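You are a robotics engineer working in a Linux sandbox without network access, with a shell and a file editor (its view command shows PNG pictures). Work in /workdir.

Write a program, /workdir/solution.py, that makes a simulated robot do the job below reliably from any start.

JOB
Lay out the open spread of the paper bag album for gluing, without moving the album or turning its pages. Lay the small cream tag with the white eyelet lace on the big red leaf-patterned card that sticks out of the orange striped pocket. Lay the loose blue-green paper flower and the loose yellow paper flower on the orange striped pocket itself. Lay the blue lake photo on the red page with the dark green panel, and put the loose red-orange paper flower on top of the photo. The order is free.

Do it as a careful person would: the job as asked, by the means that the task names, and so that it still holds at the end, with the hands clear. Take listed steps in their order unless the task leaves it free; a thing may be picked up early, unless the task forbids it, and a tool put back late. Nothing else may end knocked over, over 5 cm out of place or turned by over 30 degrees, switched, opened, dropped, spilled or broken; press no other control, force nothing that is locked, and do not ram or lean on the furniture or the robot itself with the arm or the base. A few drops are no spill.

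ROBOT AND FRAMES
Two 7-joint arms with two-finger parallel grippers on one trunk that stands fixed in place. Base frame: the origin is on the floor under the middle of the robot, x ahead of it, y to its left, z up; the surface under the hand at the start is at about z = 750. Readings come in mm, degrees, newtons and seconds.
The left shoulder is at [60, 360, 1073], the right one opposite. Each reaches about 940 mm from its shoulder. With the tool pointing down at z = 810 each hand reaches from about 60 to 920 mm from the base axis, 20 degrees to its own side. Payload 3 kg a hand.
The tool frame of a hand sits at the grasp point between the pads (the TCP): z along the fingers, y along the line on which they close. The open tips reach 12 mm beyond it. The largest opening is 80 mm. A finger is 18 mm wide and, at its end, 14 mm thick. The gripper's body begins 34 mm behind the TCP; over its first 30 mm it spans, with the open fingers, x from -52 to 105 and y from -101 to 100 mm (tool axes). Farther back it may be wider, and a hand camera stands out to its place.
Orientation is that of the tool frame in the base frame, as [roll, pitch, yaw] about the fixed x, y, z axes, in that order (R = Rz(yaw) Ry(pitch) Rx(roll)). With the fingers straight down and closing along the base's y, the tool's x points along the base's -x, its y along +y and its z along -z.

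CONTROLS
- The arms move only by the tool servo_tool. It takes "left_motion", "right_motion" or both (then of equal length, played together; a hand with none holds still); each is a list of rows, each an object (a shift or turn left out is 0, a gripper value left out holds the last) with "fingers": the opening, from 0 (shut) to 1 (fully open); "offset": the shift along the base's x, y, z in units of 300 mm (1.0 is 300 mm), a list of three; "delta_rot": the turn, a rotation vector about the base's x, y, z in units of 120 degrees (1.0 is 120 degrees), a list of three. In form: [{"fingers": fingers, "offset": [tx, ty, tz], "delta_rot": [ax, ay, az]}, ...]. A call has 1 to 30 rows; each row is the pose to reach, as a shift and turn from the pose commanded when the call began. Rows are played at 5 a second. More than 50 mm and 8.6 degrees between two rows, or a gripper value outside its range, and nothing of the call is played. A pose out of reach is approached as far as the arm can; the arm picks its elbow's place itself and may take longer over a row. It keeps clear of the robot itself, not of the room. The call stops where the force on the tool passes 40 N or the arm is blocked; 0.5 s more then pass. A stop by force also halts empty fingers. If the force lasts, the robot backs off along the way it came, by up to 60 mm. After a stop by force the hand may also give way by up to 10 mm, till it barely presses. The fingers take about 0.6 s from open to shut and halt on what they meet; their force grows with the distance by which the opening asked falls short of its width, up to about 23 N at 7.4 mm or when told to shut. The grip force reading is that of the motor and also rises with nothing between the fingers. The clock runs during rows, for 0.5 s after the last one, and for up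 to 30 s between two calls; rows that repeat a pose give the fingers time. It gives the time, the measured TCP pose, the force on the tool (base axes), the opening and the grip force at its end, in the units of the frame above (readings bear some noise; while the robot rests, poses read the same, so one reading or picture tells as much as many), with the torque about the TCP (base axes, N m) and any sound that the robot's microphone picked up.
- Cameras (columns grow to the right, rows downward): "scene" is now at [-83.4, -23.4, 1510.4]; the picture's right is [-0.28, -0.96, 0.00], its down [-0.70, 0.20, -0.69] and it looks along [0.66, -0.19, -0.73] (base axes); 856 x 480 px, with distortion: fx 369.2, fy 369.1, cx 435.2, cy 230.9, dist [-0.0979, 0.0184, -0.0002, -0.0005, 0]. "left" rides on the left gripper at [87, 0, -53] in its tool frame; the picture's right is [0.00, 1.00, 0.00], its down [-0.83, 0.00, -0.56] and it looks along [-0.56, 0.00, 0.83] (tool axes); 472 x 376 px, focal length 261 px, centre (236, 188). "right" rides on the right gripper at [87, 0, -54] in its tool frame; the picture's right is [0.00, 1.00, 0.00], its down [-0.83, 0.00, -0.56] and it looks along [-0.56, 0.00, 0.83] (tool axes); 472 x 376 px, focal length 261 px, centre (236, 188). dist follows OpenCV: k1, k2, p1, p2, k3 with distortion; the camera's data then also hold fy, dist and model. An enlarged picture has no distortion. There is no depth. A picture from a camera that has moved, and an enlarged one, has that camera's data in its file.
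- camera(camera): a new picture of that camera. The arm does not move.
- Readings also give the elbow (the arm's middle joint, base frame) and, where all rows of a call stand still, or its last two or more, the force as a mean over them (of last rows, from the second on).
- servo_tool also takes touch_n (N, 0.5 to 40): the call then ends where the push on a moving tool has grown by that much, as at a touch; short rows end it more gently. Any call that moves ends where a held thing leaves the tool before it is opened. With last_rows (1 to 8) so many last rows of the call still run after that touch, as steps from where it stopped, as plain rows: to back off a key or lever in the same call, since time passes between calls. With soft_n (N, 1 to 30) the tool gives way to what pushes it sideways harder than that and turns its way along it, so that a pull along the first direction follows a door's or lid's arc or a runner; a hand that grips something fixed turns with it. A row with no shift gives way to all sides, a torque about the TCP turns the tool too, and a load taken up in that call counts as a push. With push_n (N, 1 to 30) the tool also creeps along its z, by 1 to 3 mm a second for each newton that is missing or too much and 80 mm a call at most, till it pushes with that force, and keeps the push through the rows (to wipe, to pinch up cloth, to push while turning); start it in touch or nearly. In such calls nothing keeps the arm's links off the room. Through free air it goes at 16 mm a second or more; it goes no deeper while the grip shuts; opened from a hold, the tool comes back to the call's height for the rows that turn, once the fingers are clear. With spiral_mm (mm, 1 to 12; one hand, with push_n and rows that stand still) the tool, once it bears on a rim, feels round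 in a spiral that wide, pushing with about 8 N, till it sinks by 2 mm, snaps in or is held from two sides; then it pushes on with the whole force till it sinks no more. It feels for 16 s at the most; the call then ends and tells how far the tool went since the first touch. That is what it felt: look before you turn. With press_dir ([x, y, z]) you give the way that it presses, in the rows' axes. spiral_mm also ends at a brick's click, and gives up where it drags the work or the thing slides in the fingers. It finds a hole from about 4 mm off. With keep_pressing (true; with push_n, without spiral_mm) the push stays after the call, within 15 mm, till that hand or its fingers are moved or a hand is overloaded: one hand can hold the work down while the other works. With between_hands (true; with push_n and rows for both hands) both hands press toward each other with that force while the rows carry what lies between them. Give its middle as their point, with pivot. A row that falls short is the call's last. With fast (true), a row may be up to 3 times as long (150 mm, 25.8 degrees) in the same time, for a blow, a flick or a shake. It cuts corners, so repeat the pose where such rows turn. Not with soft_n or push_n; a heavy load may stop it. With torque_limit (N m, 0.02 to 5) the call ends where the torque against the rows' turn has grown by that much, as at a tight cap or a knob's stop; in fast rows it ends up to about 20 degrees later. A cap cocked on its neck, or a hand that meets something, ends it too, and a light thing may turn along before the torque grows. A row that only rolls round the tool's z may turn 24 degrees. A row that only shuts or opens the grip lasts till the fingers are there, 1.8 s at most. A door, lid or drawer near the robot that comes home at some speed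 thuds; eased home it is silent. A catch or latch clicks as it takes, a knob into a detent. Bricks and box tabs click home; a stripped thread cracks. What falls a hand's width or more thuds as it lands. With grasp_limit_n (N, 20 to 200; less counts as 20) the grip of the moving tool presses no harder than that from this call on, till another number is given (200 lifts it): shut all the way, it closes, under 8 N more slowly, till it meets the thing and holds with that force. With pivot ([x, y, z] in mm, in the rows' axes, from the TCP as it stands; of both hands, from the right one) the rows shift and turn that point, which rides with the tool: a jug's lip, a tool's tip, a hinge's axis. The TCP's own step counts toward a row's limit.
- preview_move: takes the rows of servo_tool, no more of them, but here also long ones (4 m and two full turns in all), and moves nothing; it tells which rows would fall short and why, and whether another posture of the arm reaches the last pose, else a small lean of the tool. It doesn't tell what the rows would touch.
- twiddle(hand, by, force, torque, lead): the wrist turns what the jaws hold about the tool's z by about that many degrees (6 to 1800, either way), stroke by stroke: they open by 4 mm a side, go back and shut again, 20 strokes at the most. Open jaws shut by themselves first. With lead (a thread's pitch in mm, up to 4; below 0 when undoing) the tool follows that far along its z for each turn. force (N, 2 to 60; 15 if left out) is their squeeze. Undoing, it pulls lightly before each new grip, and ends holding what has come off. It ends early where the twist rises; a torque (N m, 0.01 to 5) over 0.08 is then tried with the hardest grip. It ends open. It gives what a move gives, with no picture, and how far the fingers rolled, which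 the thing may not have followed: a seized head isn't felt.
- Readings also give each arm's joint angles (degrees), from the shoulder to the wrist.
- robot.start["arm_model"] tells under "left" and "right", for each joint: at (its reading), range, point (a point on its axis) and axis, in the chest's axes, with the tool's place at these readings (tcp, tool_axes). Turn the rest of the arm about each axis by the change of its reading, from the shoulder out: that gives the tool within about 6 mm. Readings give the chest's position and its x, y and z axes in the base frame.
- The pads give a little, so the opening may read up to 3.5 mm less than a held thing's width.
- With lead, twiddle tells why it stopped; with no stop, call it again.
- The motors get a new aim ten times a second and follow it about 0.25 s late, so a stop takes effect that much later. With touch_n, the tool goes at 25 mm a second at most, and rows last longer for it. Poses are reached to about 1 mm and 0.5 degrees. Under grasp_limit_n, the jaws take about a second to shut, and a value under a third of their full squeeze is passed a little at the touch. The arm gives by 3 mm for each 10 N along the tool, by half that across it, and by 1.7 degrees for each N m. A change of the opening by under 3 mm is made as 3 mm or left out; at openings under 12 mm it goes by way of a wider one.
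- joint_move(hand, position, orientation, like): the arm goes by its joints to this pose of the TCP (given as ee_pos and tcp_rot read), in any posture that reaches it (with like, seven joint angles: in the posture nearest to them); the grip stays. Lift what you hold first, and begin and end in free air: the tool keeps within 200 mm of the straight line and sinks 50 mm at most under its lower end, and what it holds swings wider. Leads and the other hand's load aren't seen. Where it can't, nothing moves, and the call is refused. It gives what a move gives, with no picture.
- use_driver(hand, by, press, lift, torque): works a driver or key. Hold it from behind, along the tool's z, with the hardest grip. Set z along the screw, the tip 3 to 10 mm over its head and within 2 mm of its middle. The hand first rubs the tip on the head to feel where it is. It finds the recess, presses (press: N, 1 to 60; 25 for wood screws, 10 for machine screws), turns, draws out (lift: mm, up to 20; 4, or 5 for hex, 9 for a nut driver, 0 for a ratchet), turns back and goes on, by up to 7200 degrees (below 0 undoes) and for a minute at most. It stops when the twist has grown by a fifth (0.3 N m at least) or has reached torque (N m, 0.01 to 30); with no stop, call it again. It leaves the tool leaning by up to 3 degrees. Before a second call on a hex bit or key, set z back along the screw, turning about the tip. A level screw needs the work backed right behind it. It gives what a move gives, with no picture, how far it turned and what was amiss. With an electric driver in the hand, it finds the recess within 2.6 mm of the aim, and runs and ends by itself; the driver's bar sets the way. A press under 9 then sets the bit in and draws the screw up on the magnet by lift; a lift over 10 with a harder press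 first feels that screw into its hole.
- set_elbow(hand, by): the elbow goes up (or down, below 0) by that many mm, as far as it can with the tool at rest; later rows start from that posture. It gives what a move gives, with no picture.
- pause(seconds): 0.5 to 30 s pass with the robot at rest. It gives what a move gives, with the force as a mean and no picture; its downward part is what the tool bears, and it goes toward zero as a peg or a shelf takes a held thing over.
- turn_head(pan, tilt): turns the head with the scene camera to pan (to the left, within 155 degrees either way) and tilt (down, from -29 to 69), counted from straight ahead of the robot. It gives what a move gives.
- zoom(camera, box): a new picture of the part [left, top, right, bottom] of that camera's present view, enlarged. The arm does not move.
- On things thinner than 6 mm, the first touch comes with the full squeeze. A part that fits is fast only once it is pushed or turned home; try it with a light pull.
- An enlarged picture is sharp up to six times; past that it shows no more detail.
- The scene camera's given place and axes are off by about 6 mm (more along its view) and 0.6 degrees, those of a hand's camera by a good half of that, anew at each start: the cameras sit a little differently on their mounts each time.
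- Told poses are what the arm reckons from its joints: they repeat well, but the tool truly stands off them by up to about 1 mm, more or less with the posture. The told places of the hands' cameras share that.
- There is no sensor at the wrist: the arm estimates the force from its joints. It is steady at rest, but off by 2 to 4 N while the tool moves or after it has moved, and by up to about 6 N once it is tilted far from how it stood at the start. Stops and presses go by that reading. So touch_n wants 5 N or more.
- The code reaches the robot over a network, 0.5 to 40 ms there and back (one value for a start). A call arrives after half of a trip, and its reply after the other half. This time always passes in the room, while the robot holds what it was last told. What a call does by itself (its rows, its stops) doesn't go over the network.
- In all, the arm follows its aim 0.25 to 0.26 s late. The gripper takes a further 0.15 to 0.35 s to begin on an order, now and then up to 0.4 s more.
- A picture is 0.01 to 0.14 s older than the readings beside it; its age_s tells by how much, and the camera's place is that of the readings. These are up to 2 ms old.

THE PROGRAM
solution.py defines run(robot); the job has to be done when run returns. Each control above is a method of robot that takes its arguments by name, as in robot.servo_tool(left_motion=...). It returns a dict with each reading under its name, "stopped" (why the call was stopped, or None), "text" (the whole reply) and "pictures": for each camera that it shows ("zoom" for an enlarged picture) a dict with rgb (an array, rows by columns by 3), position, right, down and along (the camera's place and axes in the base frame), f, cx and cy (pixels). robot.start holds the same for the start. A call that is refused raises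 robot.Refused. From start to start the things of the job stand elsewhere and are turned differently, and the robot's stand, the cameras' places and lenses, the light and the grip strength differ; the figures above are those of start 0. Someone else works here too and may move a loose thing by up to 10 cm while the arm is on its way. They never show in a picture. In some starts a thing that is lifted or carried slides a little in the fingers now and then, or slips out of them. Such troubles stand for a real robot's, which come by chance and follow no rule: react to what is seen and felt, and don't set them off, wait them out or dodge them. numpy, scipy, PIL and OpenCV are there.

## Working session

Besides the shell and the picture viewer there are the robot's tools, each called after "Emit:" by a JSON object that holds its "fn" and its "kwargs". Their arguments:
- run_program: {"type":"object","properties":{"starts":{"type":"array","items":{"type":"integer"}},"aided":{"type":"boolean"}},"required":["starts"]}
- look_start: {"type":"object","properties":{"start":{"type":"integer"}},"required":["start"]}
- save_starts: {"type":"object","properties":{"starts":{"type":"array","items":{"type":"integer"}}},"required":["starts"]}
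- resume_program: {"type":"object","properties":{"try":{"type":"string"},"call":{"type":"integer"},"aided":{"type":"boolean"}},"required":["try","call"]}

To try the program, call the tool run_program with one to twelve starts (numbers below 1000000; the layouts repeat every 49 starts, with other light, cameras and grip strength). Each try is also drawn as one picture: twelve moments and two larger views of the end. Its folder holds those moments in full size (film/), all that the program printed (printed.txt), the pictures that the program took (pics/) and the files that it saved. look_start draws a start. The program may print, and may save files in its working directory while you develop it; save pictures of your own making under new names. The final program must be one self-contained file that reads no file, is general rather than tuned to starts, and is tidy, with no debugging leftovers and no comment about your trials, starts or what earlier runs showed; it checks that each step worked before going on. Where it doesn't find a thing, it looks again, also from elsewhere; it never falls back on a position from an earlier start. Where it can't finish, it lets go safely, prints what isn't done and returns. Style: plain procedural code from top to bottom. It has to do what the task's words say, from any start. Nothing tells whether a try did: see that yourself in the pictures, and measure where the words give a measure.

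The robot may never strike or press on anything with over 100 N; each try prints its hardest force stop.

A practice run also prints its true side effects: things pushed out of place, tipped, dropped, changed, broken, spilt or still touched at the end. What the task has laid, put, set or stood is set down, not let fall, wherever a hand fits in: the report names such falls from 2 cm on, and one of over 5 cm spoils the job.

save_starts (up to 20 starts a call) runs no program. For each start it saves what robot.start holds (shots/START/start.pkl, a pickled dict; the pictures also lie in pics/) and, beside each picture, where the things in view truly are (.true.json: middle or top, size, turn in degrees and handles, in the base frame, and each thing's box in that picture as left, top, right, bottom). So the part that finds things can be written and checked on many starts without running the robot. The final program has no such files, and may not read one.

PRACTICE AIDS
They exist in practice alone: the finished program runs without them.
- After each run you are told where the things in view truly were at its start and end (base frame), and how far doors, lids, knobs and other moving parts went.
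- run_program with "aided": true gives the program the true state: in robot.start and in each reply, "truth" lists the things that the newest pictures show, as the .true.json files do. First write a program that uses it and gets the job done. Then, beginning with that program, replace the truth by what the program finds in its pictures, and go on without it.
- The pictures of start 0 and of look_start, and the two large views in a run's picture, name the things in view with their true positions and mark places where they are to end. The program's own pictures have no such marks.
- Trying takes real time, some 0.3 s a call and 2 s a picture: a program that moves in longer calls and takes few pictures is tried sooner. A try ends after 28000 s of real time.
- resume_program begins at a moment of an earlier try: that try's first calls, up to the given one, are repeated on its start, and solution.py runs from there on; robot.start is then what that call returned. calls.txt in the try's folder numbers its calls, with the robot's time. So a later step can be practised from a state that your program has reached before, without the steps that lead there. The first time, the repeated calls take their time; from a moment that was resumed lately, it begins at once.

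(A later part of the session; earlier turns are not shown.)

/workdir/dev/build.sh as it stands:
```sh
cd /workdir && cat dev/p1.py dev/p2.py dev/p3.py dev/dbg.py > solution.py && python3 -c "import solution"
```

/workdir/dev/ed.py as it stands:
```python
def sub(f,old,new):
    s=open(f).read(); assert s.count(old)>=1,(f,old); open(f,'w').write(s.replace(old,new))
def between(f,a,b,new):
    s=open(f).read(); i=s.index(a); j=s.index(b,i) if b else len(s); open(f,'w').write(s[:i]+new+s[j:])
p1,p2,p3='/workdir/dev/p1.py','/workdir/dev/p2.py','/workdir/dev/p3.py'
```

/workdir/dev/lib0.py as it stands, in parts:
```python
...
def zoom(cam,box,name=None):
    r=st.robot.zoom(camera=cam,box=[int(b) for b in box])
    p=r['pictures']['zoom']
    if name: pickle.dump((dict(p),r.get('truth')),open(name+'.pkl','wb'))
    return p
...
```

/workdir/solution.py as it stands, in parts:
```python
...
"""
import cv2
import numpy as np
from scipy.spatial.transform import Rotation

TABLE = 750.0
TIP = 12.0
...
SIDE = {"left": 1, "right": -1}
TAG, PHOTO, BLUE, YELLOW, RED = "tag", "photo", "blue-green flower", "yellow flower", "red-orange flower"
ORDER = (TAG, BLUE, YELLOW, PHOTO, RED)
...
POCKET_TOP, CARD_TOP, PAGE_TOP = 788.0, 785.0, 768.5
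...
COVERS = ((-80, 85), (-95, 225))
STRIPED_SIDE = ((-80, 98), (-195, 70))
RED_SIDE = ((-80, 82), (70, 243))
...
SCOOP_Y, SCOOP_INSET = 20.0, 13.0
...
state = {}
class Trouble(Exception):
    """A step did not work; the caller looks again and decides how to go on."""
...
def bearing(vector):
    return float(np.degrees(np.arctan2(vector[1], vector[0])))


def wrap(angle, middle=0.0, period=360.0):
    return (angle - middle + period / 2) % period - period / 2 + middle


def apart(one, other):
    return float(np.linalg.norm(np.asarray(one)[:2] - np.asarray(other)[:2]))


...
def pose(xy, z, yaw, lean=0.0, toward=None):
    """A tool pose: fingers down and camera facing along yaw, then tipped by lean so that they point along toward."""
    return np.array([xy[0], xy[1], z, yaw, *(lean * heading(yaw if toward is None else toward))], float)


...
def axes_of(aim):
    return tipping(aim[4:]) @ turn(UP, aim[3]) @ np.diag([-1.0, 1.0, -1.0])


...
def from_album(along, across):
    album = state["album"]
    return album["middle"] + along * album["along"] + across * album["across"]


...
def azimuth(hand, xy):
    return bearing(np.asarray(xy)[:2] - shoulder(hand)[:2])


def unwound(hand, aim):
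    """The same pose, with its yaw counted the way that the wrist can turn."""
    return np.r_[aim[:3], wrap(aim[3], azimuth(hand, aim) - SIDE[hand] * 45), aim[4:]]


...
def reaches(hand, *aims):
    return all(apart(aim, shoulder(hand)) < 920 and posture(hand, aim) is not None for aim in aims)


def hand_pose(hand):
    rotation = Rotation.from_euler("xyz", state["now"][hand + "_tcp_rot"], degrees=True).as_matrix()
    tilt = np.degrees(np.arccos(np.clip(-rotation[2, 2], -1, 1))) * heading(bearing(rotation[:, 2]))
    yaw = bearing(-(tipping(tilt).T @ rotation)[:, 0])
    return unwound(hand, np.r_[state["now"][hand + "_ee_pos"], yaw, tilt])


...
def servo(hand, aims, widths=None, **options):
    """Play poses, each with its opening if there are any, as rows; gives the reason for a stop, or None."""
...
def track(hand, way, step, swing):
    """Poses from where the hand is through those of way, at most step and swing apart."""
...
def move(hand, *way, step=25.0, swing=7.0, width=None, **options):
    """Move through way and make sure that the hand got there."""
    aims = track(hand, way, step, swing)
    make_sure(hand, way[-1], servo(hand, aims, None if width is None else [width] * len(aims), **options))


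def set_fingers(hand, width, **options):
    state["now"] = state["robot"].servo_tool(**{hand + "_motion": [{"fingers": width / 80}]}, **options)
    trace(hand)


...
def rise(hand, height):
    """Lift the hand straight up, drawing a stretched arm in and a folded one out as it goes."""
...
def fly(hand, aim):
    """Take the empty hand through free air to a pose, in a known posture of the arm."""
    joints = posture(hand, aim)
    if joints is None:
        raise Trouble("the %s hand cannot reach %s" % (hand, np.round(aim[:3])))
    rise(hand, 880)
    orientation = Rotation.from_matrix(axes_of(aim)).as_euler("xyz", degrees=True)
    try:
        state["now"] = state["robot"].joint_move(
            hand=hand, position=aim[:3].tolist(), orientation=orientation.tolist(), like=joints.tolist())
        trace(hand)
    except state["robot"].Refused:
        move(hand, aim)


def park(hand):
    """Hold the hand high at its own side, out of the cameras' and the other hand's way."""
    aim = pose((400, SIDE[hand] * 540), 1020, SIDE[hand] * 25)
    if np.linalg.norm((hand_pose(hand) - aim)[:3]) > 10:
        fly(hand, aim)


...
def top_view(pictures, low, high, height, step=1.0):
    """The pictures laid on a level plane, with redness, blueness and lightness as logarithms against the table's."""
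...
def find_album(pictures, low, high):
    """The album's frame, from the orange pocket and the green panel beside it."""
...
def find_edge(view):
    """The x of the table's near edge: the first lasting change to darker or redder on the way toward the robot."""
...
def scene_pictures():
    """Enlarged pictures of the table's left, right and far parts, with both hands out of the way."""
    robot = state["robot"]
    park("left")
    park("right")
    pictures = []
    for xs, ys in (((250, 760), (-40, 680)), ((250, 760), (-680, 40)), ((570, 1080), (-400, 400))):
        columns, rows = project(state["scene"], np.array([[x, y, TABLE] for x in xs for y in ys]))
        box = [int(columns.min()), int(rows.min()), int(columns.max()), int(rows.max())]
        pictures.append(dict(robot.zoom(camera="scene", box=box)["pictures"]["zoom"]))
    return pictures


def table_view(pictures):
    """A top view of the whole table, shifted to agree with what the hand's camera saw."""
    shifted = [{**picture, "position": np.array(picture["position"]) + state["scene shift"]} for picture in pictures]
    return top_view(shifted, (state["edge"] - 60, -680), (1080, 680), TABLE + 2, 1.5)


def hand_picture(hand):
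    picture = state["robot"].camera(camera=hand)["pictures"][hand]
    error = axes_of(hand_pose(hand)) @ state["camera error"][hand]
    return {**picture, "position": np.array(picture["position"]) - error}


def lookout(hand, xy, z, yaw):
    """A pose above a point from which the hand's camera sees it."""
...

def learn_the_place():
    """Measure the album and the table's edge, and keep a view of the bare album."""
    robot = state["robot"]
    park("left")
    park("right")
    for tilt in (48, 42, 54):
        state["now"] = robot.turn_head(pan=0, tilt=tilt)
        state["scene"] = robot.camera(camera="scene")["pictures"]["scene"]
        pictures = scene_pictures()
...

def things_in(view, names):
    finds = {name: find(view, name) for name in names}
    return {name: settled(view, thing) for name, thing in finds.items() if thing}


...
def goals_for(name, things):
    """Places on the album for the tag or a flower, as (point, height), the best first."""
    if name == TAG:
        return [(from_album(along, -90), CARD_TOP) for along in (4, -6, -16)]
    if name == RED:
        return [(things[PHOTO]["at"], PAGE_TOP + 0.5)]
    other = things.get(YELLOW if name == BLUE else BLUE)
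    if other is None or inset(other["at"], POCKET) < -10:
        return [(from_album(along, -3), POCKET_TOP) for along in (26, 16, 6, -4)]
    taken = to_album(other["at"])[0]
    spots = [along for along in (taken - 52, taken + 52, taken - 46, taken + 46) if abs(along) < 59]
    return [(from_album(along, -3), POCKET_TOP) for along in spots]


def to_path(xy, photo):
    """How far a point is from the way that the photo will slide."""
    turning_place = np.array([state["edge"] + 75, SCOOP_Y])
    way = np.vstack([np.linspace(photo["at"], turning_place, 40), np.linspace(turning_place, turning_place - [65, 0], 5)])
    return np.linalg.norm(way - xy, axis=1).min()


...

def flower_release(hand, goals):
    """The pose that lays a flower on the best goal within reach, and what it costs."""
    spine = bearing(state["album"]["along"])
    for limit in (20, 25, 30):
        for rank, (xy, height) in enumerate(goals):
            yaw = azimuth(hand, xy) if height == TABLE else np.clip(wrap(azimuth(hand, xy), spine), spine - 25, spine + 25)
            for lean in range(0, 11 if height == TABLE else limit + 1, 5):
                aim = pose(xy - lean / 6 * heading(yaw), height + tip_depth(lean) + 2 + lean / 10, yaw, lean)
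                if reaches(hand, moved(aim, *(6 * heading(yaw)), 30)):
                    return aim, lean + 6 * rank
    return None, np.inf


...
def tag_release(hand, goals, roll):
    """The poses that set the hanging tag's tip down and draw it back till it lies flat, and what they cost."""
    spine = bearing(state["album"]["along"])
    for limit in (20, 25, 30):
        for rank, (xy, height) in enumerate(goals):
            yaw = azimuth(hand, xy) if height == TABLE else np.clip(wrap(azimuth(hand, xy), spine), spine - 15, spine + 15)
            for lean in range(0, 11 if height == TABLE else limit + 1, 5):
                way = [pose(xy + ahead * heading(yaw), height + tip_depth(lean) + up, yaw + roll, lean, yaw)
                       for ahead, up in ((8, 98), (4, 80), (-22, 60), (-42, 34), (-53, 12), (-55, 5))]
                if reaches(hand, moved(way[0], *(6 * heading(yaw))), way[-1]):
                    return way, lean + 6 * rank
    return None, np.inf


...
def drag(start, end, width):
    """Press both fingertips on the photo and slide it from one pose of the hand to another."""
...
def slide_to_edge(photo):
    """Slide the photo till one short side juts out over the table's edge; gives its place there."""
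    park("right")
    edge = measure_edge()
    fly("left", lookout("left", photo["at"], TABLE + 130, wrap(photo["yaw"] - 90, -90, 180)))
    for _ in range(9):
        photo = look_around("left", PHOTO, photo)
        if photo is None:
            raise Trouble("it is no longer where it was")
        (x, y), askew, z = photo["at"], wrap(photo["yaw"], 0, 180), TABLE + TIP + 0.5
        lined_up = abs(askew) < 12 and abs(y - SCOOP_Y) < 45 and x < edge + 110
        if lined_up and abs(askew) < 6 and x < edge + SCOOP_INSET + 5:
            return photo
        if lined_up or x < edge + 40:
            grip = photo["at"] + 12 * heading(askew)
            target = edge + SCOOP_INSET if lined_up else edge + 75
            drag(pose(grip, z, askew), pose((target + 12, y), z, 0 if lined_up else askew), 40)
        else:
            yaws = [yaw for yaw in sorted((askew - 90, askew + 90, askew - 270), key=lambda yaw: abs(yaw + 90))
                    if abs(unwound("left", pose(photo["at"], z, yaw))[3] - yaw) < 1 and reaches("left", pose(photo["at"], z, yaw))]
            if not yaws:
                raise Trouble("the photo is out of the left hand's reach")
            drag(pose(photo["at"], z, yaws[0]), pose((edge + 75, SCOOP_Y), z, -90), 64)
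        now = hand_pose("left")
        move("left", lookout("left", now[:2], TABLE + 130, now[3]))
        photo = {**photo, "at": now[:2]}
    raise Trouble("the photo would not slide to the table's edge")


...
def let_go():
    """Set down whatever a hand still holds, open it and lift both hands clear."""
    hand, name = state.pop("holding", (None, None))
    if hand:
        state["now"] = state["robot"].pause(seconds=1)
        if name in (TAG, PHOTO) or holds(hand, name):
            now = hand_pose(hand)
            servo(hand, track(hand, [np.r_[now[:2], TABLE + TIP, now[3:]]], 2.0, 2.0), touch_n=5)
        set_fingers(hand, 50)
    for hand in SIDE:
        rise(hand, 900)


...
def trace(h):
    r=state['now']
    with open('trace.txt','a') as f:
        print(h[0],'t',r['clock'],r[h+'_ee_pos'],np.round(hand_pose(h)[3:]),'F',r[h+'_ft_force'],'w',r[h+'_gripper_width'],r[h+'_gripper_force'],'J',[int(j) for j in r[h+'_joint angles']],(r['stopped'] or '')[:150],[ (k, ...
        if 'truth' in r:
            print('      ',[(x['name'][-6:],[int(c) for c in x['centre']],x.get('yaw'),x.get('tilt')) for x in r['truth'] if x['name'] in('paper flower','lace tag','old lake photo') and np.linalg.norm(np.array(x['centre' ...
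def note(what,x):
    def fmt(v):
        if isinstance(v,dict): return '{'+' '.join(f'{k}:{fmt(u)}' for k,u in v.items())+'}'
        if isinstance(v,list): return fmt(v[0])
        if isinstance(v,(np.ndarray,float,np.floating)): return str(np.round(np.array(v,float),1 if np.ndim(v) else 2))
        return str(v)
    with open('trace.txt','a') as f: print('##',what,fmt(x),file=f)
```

```bash
cd /workdir && for r in 030_start117 030_start118 030_start98; do echo == $r; grep -n -B9 -A1 "left the tool" runs/$r/trace.txt | grep -v "^--" | sed -E 's/ J \[[^]]*\]//; s/ F \[[^]]*\]//' | cut -c1-170 | awk 'NR%1==0' | tail -24; done; grep -l "slipped" runs/0[12]*/printed.txt | while read f; do echo $f $(grep slipped $f | cut -d: -f1 | tr '\n' ','); done
```

```text
== 030_start117
98-## look {yellow flower:{at:[382.4 -77.8] score:0.93}}
99-r t 107.7 [383.1, -77.9, 769.7] [41. -0. -0.] w 52.0 0.0  
100-       [('flower', [383, -77, 752], -136.0, 0), ('flower', [488, -142, 752], 30.0, 0)]
101-r t 112.2 [383.3, -77.8, 761.8] [41. -0. -0.] w 52.0 0.1 stopped in row 20 (right hand): the force on the tool changed by as much as was asked; the commanded pose now
102-       [('flower', [383, -77, 752], -136.0, 0), ('flower', [488, -142, 752], 30.0, 0)]
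103-r t 113.0 [383.3, -77.7, 761.8] [41. -0. -0.] w 52.0 0.0  
104-       [('flower', [383, -77, 752], -136.0, 0), ('flower', [488, -142, 752], 30.0, 0)]
105-r t 114.5 [383.4, -77.7, 761.8] [41. -0. -0.] w 33.4 17.8  
106-       [('flower', [384, -78, 753], -137.0, 2), ('flower', [488, -142, 752], 30.0, 0)]
107:r t 115.9 [382.2, -78.1, 817.5] [41.  0.  0.] w 26.6 0.0 stopped in row 6 (right hand): the held thing left the tool; the commanded pose is now the measured one 
108-       [('flower', [383, -78, 752], -138.0, 0)]
120-## look {yellow flower:{at:[383.  -78.9] score:0.92}}
121-r t 125.8 [382.3, -79.5, 769.6] [41.  0.  0.] w 52.3 0.0  
122-       [('flower', [383, -78, 752], -138.0, 0), ('flower', [488, -142, 752], 30.0, 0)]
123-r t 129.8 [383.7, -78.7, 761.9] [41. -0.  0.] w 52.3 0.0 stopped in row 18 (right hand): the force on the tool changed by as much as was asked; the commanded pose now
124-       [('flower', [383, -78, 752], -138.0, 0), ('flower', [488, -142, 752], 30.0, 0)]
125-r t 130.5 [382.6, -78.6, 762.2] [41. -0. -0.] w 52.3 0.0  
126-       [('flower', [383, -78, 752], -138.0, 0), ('flower', [488, -142, 752], 30.0, 0)]
127-r t 132.1 [382.8, -79.1, 762.2] [41.  0. -0.] w 33.4 18.1  
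128-       [('flower', [383, -79, 753], -138.0, 0), ('flower', [488, -142, 752], 30.0, 0)]
129:r t 133.3 [382.1, -78.9, 806.4] [41. -0. -0.] w 19.5 0.1 stopped in row 5 (right hand): the held thing left the tool; the commanded pose is now the measured one 
130-       [('flower', [383, -79, 752], -138.0, 0)]
== 030_start118
100-       [('flower', [509, -333, 752], 2.0, 0)]
101-r t 115.0 [507.4, -331.8, 762.5] [ 4. -0. -0.] w 51.8 0.0 stopped in row 19 (right hand): the force on the tool changed by as much as was asked; the commanded pose no
102-       [('flower', [509, -333, 752], 2.0, 0)]
103-r t 115.8 [506.9, -332.4, 762.4] [ 3. -0.  0.] w 51.8 0.0  
104-       [('flower', [509, -333, 752], 2.0, 0)]
105-r t 117.9 [506.8, -332.3, 762.4] [ 3. -0.  0.] w 33.3 19.9  
106-       [('flower', [509, -332, 753], 3.0, 1)]
107-r t 119.6 [506.1, -332.4, 828.2] [ 3. -0.  0.] w 33.3 20.5  
108-       [('flower', [508, -332, 819], 3.0, 1)]
109:r t 123.0 [703.8, -138.8, 828.2] [17.  3.  1.] w 20.5 0.1 stopped in row 15 (right hand): the held thing left the tool; the commanded pose is now the measured one 
110-       [('flower', [683, -160, 754], 15.0, 5)]
== 030_start98
100-       [('flower', [427, -152, 752], 84.0, 0), ('flower', [508, -178, 752], 166.0, 0)]
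101-r t 107.9 [426.0, -152.9, 762.3] [29.  0.  0.] w 52.2 0.1 stopped in row 21 (right hand): the force on the tool changed by as much as was asked; the commanded pose no
102-       [('flower', [427, -152, 752], 84.0, 0), ('flower', [508, -178, 752], 166.0, 0)]
103-r t 108.7 [425.2, -152.7, 762.2] [30. -0. -0.] w 52.2 0.0  
104-       [('flower', [427, -152, 752], 84.0, 0), ('flower', [508, -178, 752], 166.0, 0)]
105-r t 110.6 [425.2, -152.7, 762.2] [30. -0. -0.] w 34.8 17.4  
106-       [('flower', [427, -152, 753], 84.0, 1), ('flower', [508, -178, 752], 166.0, 0)]
107-r t 112.3 [424.7, -153.0, 827.1] [30. -0. -0.] w 34.8 17.6  
108-       [('flower', [426, -152, 817], 84.0, 1), ('flower', [508, -178, 752], 166.0, 0)]
109:r t 113.9 [485.1, -140.8, 827.7] [28. -0. -0.] w 14.9 0.0 stopped in row 4 (right hand): the held thing left the tool; the commanded pose is now the measured one 
110-       [('flower', [455, -147, 752], 120.0, 0), ('flower', [508, -178, 752], 166.0, 0)]
runs/019_start6/printed.txt photo,red-orange flower,
runs/023_start19/printed.txt yellow flower,
runs/025_start71/printed.txt tag,
runs/028_start105/printed.txt red-orange flower,
runs/028_start98/printed.txt yellow flower,
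runs/028_start99/printed.txt photo,
```

```bash
cd /workdir && cat > tmp/e.py <<'E'
exec(open('dev/ed.py').read())
sub(p1,'''import cv2
import numpy as np
''','''from contextlib import suppress

import cv2
import numpy as np
''')
sub(p1,'''    try:
        state["now"] = state["robot"].joint_move(
            hand=hand, position=aim[:3].tolist(), orientation=orientation.tolist(), like=joints.tolist())
        trace(hand)
    except state["robot"].Refused:
        move(hand, aim)
''','''    with suppress(state["robot"].Refused):
        state["now"] = state["robot"].joint_move(
            hand=hand, position=aim[:3].tolist(), orientation=orientation.tolist(), like=joints.tolist())
        trace(hand)
    if np.linalg.norm((hand_pose(hand) - aim)[:3]) > 9 or abs(wrap(hand_pose(hand)[3] - aim[3])) > 5:
        move(hand, aim)
''')
sub(p3,'''            servo(hand, track(hand, [np.r_[now[:2], TABLE + TIP, now[3:]]], 2.0, 2.0), touch_n=5)
        set_fingers(hand, 50)
    for hand in SIDE:
        rise(hand, 900)
''','''            with suppress(Trouble):
                servo(hand, track(hand, [np.r_[now[:2], TABLE + TIP, now[3:]]], 2.0, 2.0), touch_n=5)
        set_fingers(hand, 50)
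    for hand in SIDE:
        with suppress(Trouble):
            rise(hand, 900)
''')
sub(p3,'from_album(along, -90), CARD_TOP','from_album(along, -94), CARD_TOP')
sub(p2,'''        box = [int(columns.min()), int(rows.min()), int(columns.max()), int(rows.max())]
''','''        height, width = state["scene"]["rgb"].shape[:2]
        box = np.clip([columns.min(), rows.min(), columns.max(), rows.max()], 0, [width, height] * 2).astype(int).tolist()
''')
between(p2,'def learn_the_place():','def things_in(','''def look_for_album(rough):
    """Measure the album with a hand's camera; without a rough place for it, each hand looks out over the table."""
    for hand in ("right", "left"):
        spot = rough["middle"] + 40 * rough["across"] - [180, 0] if rough else np.array([620.0, SIDE[hand] * 60.0])
        fly(hand, lookout(hand, spot, 1020, 0))
        album = find_album([hand_picture(hand)], spot - [120, 300], spot + [480, 300])
        state["album seen from"] = (hand, axes_of(hand_pose(hand)))
        park(hand)
        if album:
            return album
    return None


def learn_the_place():
    """Measure the album and the table's edge, and keep a view of the bare album."""
    robot = state["robot"]
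    park("left")
    park("right")
    for tilt in (48, 42, 54):
        state["now"] = robot.turn_head(pan=0, tilt=tilt)
        state["scene"] = robot.camera(camera="scene")["pictures"]["scene"]
        pictures = scene_pictures()
        rough = find_album(pictures, (450, -550), (1080, 550))
        album = look_for_album(rough)
        edge = album and find_edge(top_view(pictures, (200, -250), (album["middle"][0] - 200, 250), TABLE, 1.5))
        if edge:
            shift = (album["middle"] + album["panel"] - rough["middle"] - rough["panel"]) / 2 if rough else np.zeros(2)
            state.update({"album": album, "edge": edge + shift[0], "scene shift": np.r_[shift, 0]})
            view = table_view(pictures)
            view["open"] &= ~view["album"]
            state.update({"first pictures": pictures, "first finds": things_in(view, ORDER)})
            note("place", {k: state[k] for k in ("album", "edge", "scene shift")})
            return
    raise Trouble("the album or the table's edge was not found")


''')
E
python3 tmp/e.py; cat dev/build.sh; cat > dev/final.sh <<'E'
#!/bin/sh
cd /workdir
python3 - <<'P'
import re
text="\n\n\n".join(open(f"dev/p{i}.py").read().strip("\n") for i in (1,2,3))+"\n"
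text=re.sub(r"^ *(trace|note)\(.*\)\n","",text,flags=re.M)
open("solution.py","w").write(text)
P
E
sh dev/final.sh; python3 -m pyflakes solution.py 2>&1 | head; grep -nE "trace|note\(|truth" solution.py; awk 'length>120{print FILENAME":"NR": "length}' solution.py | tr '\n' ' '; wc -l solution.py
```

```text
cd /workdir && cat dev/p1.py dev/p2.py dev/p3.py dev/dbg.py > solution.py && python3 -c "import solution"
python3.13: No module named pyflakes
solution.py:135: 121 solution.py:375: 130 solution.py:469: 126 solution.py:485: 122 solution.py:610: 124 solution.py:613: 132 solution.py:638: 121 solution.py:681: 122 solution.py:702: 121 solution.py:729: 123 solution.py:750: 123 solution.py:877: 123 solution.py:902: 131 solution.py:934: 121 solution.py:1014: 123 1033 solution.py
```

```bash
cd /workdir && for n in 135 375 469 485 610 613 638 681 702 729 750 877 902 934 1014; do sed -n ${n}p solution.py; done; cat > tmp/u.py <<'E'
import ast,collections
src=open('solution.py').read(); t=ast.parse(src)
names=collections.Counter(n.id for n in ast.walk(t) if isinstance(n,ast.Name) and isinstance(n.ctx,ast.Load))
print('unused top',[n.name for n in t.body if isinstance(n,(ast.FunctionDef,ast.ClassDef)) and not names[n.name]],[x.id for n in t.body if isinstance(n,ast.Assign) for x in ast.walk(n) if isinstance(x,ast.Name) and isinstance(x.ctx,ast.Store) and not names[x.id]])
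for f in t.body:
    if isinstance(f,ast.FunctionDef):
        L={n.id for n in ast.walk(f) if isinstance(n,ast.Name) and isinstance(n.ctx,ast.Load)}
        S={n.id for n in ast.walk(f) if isinstance(n,ast.Name) and isinstance(n.ctx,ast.Store)}|{a.arg for a in f.args.args}
        if S-L-{'_'}: print(f.name,S-L-{'_'})
E
python3 tmp/u.py; grep -n '"score"\|"size"\|"filled"\|"seen"' solution.py | cut -c1-60 | wc -l
```

```text
    return rotation @ model["tcp"] + shift, rotation @ np.transpose(model["tool_axes"]), np.array(points), np.array(axes)
    """Each patch of the tag's size and tint, both ways round, with how much lace lies at its near end and in how neat a strip."""
    for area, height in ((((-80, 80), (-38, 70)), POCKET_TOP), (STRIPED_SIDE, CARD_TOP), (RED_SIDE, PAGE_TOP), (None, TABLE)):
        box = np.clip([columns.min(), rows.min(), columns.max(), rows.max()], 0, [width, height] * 2).astype(int).tolist()
    """Learn how the hand's camera really sits, from how far a flower seems to move as the hand turns half round over it."""
        aims = [pose(things[name]["at"], TABLE + 130, azimuth(hand, things[name]["at"]) + SIDE[hand] * spin) for spin in (60, -120)]
        seen = find_edge(top_view([hand_picture("left")], (edge - 50, SCOOP_Y - 130), (edge + 45, SCOOP_Y + 130), TABLE))
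    way = np.vstack([np.linspace(photo["at"], turning_place, 40), np.linspace(turning_place, turning_place - [65, 0], 5)])
            rooms += [apart(finger, thing.get("lace", thing["at"])) - (42 if other == TAG else 30) for finger in fingers]
            yaw = azimuth(hand, xy) if height == TABLE else np.clip(wrap(azimuth(hand, xy), spine), spine - 25, spine + 25)
            yaw = azimuth(hand, xy) if height == TABLE else np.clip(wrap(azimuth(hand, xy), spine), spine - 15, spine + 15)
        stopped = servo("left", [now] * 3 + [np.r_[aim[:2], now[2], aim[3:]] for aim in aims[first:first + 27]], push_n=12)
                    if abs(unwound("left", pose(photo["at"], z, yaw))[3] - yaw) < 1 and reaches("left", pose(photo["at"], z, yaw))]
    """Slip the lower finger under the photo's jutting side, tip the photo up on it and shut the fingers on its faces."""
            due = [name for name in undone if name in things and tries[name] < 10 and (name != RED or PHOTO not in undone)]
unused top ['run'] []
12
```

```bash
cd /workdir && cat > tmp/e.py <<'E'
exec(open('dev/ed.py').read())
sub(p1,'''    return rotation @ model["tcp"] + shift, rotation @ np.transpose(model["tool_axes"]), np.array(points), np.array(axes)
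''','''    tip = rotation @ model["tcp"] + shift
    return tip, rotation @ np.transpose(model["tool_axes"]), np.array(points), np.array(axes)
''')
sub(p1,'''STRIPED_SIDE = ''','''POCKET_TO_SPINE = ((-80, 80), (-38, 70))
STRIPED_SIDE = ''')
sub(p2,'''Each patch of the tag's size and tint, both ways round, with how much lace lies at its near end and in how neat a strip.''',
 '''Each patch of the tag's size and tint, both ways round, with the amount and neatness of the lace at its end.''')
sub(p2,'''    for area, height in ((((-80, 80), (-38, 70)), POCKET_TOP), (STRIPED_SIDE, CARD_TOP), (RED_SIDE, PAGE_TOP), (None, TABLE)):''',
 '''    for area, height in ((POCKET_TO_SPINE, POCKET_TOP), (STRIPED_SIDE, CARD_TOP), (RED_SIDE, PAGE_TOP), (None, TABLE)):''')
sub(p2,'''        box = np.clip([columns.min(), rows.min(), columns.max(), rows.max()], 0, [width, height] * 2).astype(int).tolist()
        pictures.append(dict(robot.zoom(camera="scene", box=box)["pictures"]["zoom"]))
''','''        box = np.clip([columns.min(), rows.min(), columns.max(), rows.max()], 0, [width, height] * 2)
        pictures.append(dict(robot.zoom(camera="scene", box=box.astype(int).tolist())["pictures"]["zoom"]))
''')
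sub(p2,'''Learn how the hand's camera really sits, from how far a flower seems to move as the hand turns half round over it.''',
 '''Learn how the hand's camera really sits, from how a flower seems to move as the hand turns half round.''')
sub(p2,'''        aims = [pose(things[name]["at"], TABLE + 130, azimuth(hand, things[name]["at"]) + SIDE[hand] * spin) for spin in (60, -120)]
''','''        xy = things[name]["at"]
        aims = [pose(xy, TABLE + 130, azimuth(hand, xy) + SIDE[hand] * spin) for spin in (60, -120)]
''')
sub(p2,'''        seen = find_edge(top_view([hand_picture("left")], (edge - 50, SCOOP_Y - 130), (edge + 45, SCOOP_Y + 130), TABLE))
''','''        view = top_view([hand_picture("left")], (edge - 50, SCOOP_Y - 130), (edge + 45, SCOOP_Y + 130), TABLE)
        seen = find_edge(view)
''')
sub(p3,'''    turning_place = np.array([state["edge"] + 75, SCOOP_Y])
    way = np.vstack([np.linspace(photo["at"], turning_place, 40), np.linspace(turning_place, turning_place - [65, 0], 5)])
''','''    corner = np.array([state["edge"] + 75, SCOOP_Y])
    way = np.vstack([np.linspace(photo["at"], corner, 40), np.linspace(corner, corner - [65, 0], 5)])
''')
sub(p3,'''            rooms += [apart(finger, thing.get("lace", thing["at"])) - (42 if other == TAG else 30) for finger in fingers]
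''','''            middle, radius = (thing["lace"], 42) if other == TAG else (thing["at"], 30)
            rooms += [apart(finger, middle) - radius for finger in fingers]
''')
sub(p3,'''def flower_release(hand, goals):
    """The pose that lays a flower on the best goal within reach, and what it costs."""
    spine = bearing(state["album"]["along"])
''','''def laying_yaw(hand, xy, height, leeway):
    """Away from the shoulder; over the album, within leeway of the spine's direction."""
    spine = bearing(state["album"]["along"])
    return azimuth(hand, xy) if height == TABLE else spine + np.clip(wrap(azimuth(hand, xy) - spine), -leeway, leeway)


def flower_release(hand, goals):
    """The pose that lays a flower on the best goal within reach, and what it costs."""
''')
sub(p3,'''yaw = azimuth(hand, xy) if height == TABLE else np.clip(wrap(azimuth(hand, xy), spine), spine - 25, spine + 25)''','yaw = laying_yaw(hand, xy, height, 25)')
sub(p3,'''yaw = azimuth(hand, xy) if height == TABLE else np.clip(wrap(azimuth(hand, xy), spine), spine - 15, spine + 15)''','yaw = laying_yaw(hand, xy, height, 15)')
sub(p3,'''and what they cost."""
    spine = bearing(state["album"]["along"])
''','''and what they cost."""
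''')
sub(p3,'''        stopped = servo("left", [now] * 3 + [np.r_[aim[:2], now[2], aim[3:]] for aim in aims[first:first + 27]], push_n=12)
''','''        level = [np.r_[aim[:2], now[2], aim[3:]] for aim in aims[first:first + 27]]
        stopped = servo("left", [now] * 3 + level, push_n=12)
''')
sub(p3,'''            yaws = [yaw for yaw in sorted((askew - 90, askew + 90, askew - 270), key=lambda yaw: abs(yaw + 90))
                    if abs(unwound("left", pose(photo["at"], z, yaw))[3] - yaw) < 1 and reaches("left", pose(photo["at"], z, yaw))]
            if not yaws:
                raise Trouble("the photo is out of the left hand's reach")
            drag(pose(photo["at"], z, yaws[0]), pose((edge + 75, SCOOP_Y), z, -90), 64)
''','''            starts = [pose(photo["at"], z, askew + spin) for spin in (-90, 90, -270)]
            starts = [aim for aim in starts if abs(unwound("left", aim)[3] - aim[3]) < 1 and reaches("left", aim)]
            if not starts:
                raise Trouble("the photo is out of the left hand's reach")
            drag(min(starts, key=lambda aim: abs(aim[3] + 90)), pose((edge + 75, SCOOP_Y), z, -90), 64)
''')
sub(p3,'''Slip the lower finger under the photo's jutting side, tip the photo up on it and shut the fingers on its faces.''','''Slip the lower finger under the photo's jutting side, tip the photo up on it and grip it by its faces.''')
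sub(p3,'''            due = [name for name in undone if name in things and tries[name] < 10 and (name != RED or PHOTO not in undone)]
''','''            due = [name for name in undone
                   if name in things and tries[name] < 10 and (name != RED or PHOTO not in undone)]
''')
E
python3 tmp/e.py; sh dev/final.sh; awk 'length>120{print FILENAME":"NR": "length}' solution.py; python3 tmp/u.py; python3 -c "import solution"; sed -n '/^def let_go/,$p' solution.py; sh dev/build.sh
```

```text
unused top ['run'] []
def let_go():
    """Set down whatever a hand still holds, open it and lift both hands clear."""
    hand, name = state.pop("holding", (None, None))
    if hand:
        state["now"] = state["robot"].pause(seconds=1)
        if name in (TAG, PHOTO) or holds(hand, name):
            now = hand_pose(hand)
            with suppress(Trouble):
                servo(hand, track(hand, [np.r_[now[:2], TABLE + TIP, now[3:]]], 2.0, 2.0), touch_n=5)
        set_fingers(hand, 50)
    for hand in SIDE:
        with suppress(Trouble):
            rise(hand, 900)


def run(robot):
    state.clear()
    state.update({"robot": robot, "now": robot.start, "handled": set(), "fell": set(),
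                  "camera error": dict.fromkeys(SIDE, np.zeros(3))})
    undone, tries, failures = list(ORDER), dict.fromkeys(ORDER, 0), dict.fromkeys(ORDER, 0)
    try:
        learn_the_place()
        for hand in SIDE:
            true_up(hand, state["first finds"])
        true_up_album()
        while True:
            things = survey()
            undone = [name for name in ORDER if not in_place(name, things) or name in state["fell"] - {PHOTO}]
            due = [name for name in undone
                   if name in things and tries[name] < 10 and (name != RED or PHOTO not in undone)]
            if not due:
                break
            name = min(due, key=lambda name: failures[name] // 2)
            tries[name] += 1
            try:
                if name == PHOTO:
                    place_photo(things)
                else:
                    place(name, things)
            except (Trouble, robot.Refused) as trouble:
                print("%s: %s" % (name, trouble))
                failures[name] += 1
                let_go()
        park("left")
        park("right")
    except (Trouble, robot.Refused) as trouble:
        print("Stopped: %s" % trouble)
        let_go()
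    print("Not done: " + ", ".join(undone) if undone else "All five things lie in their places.")
```

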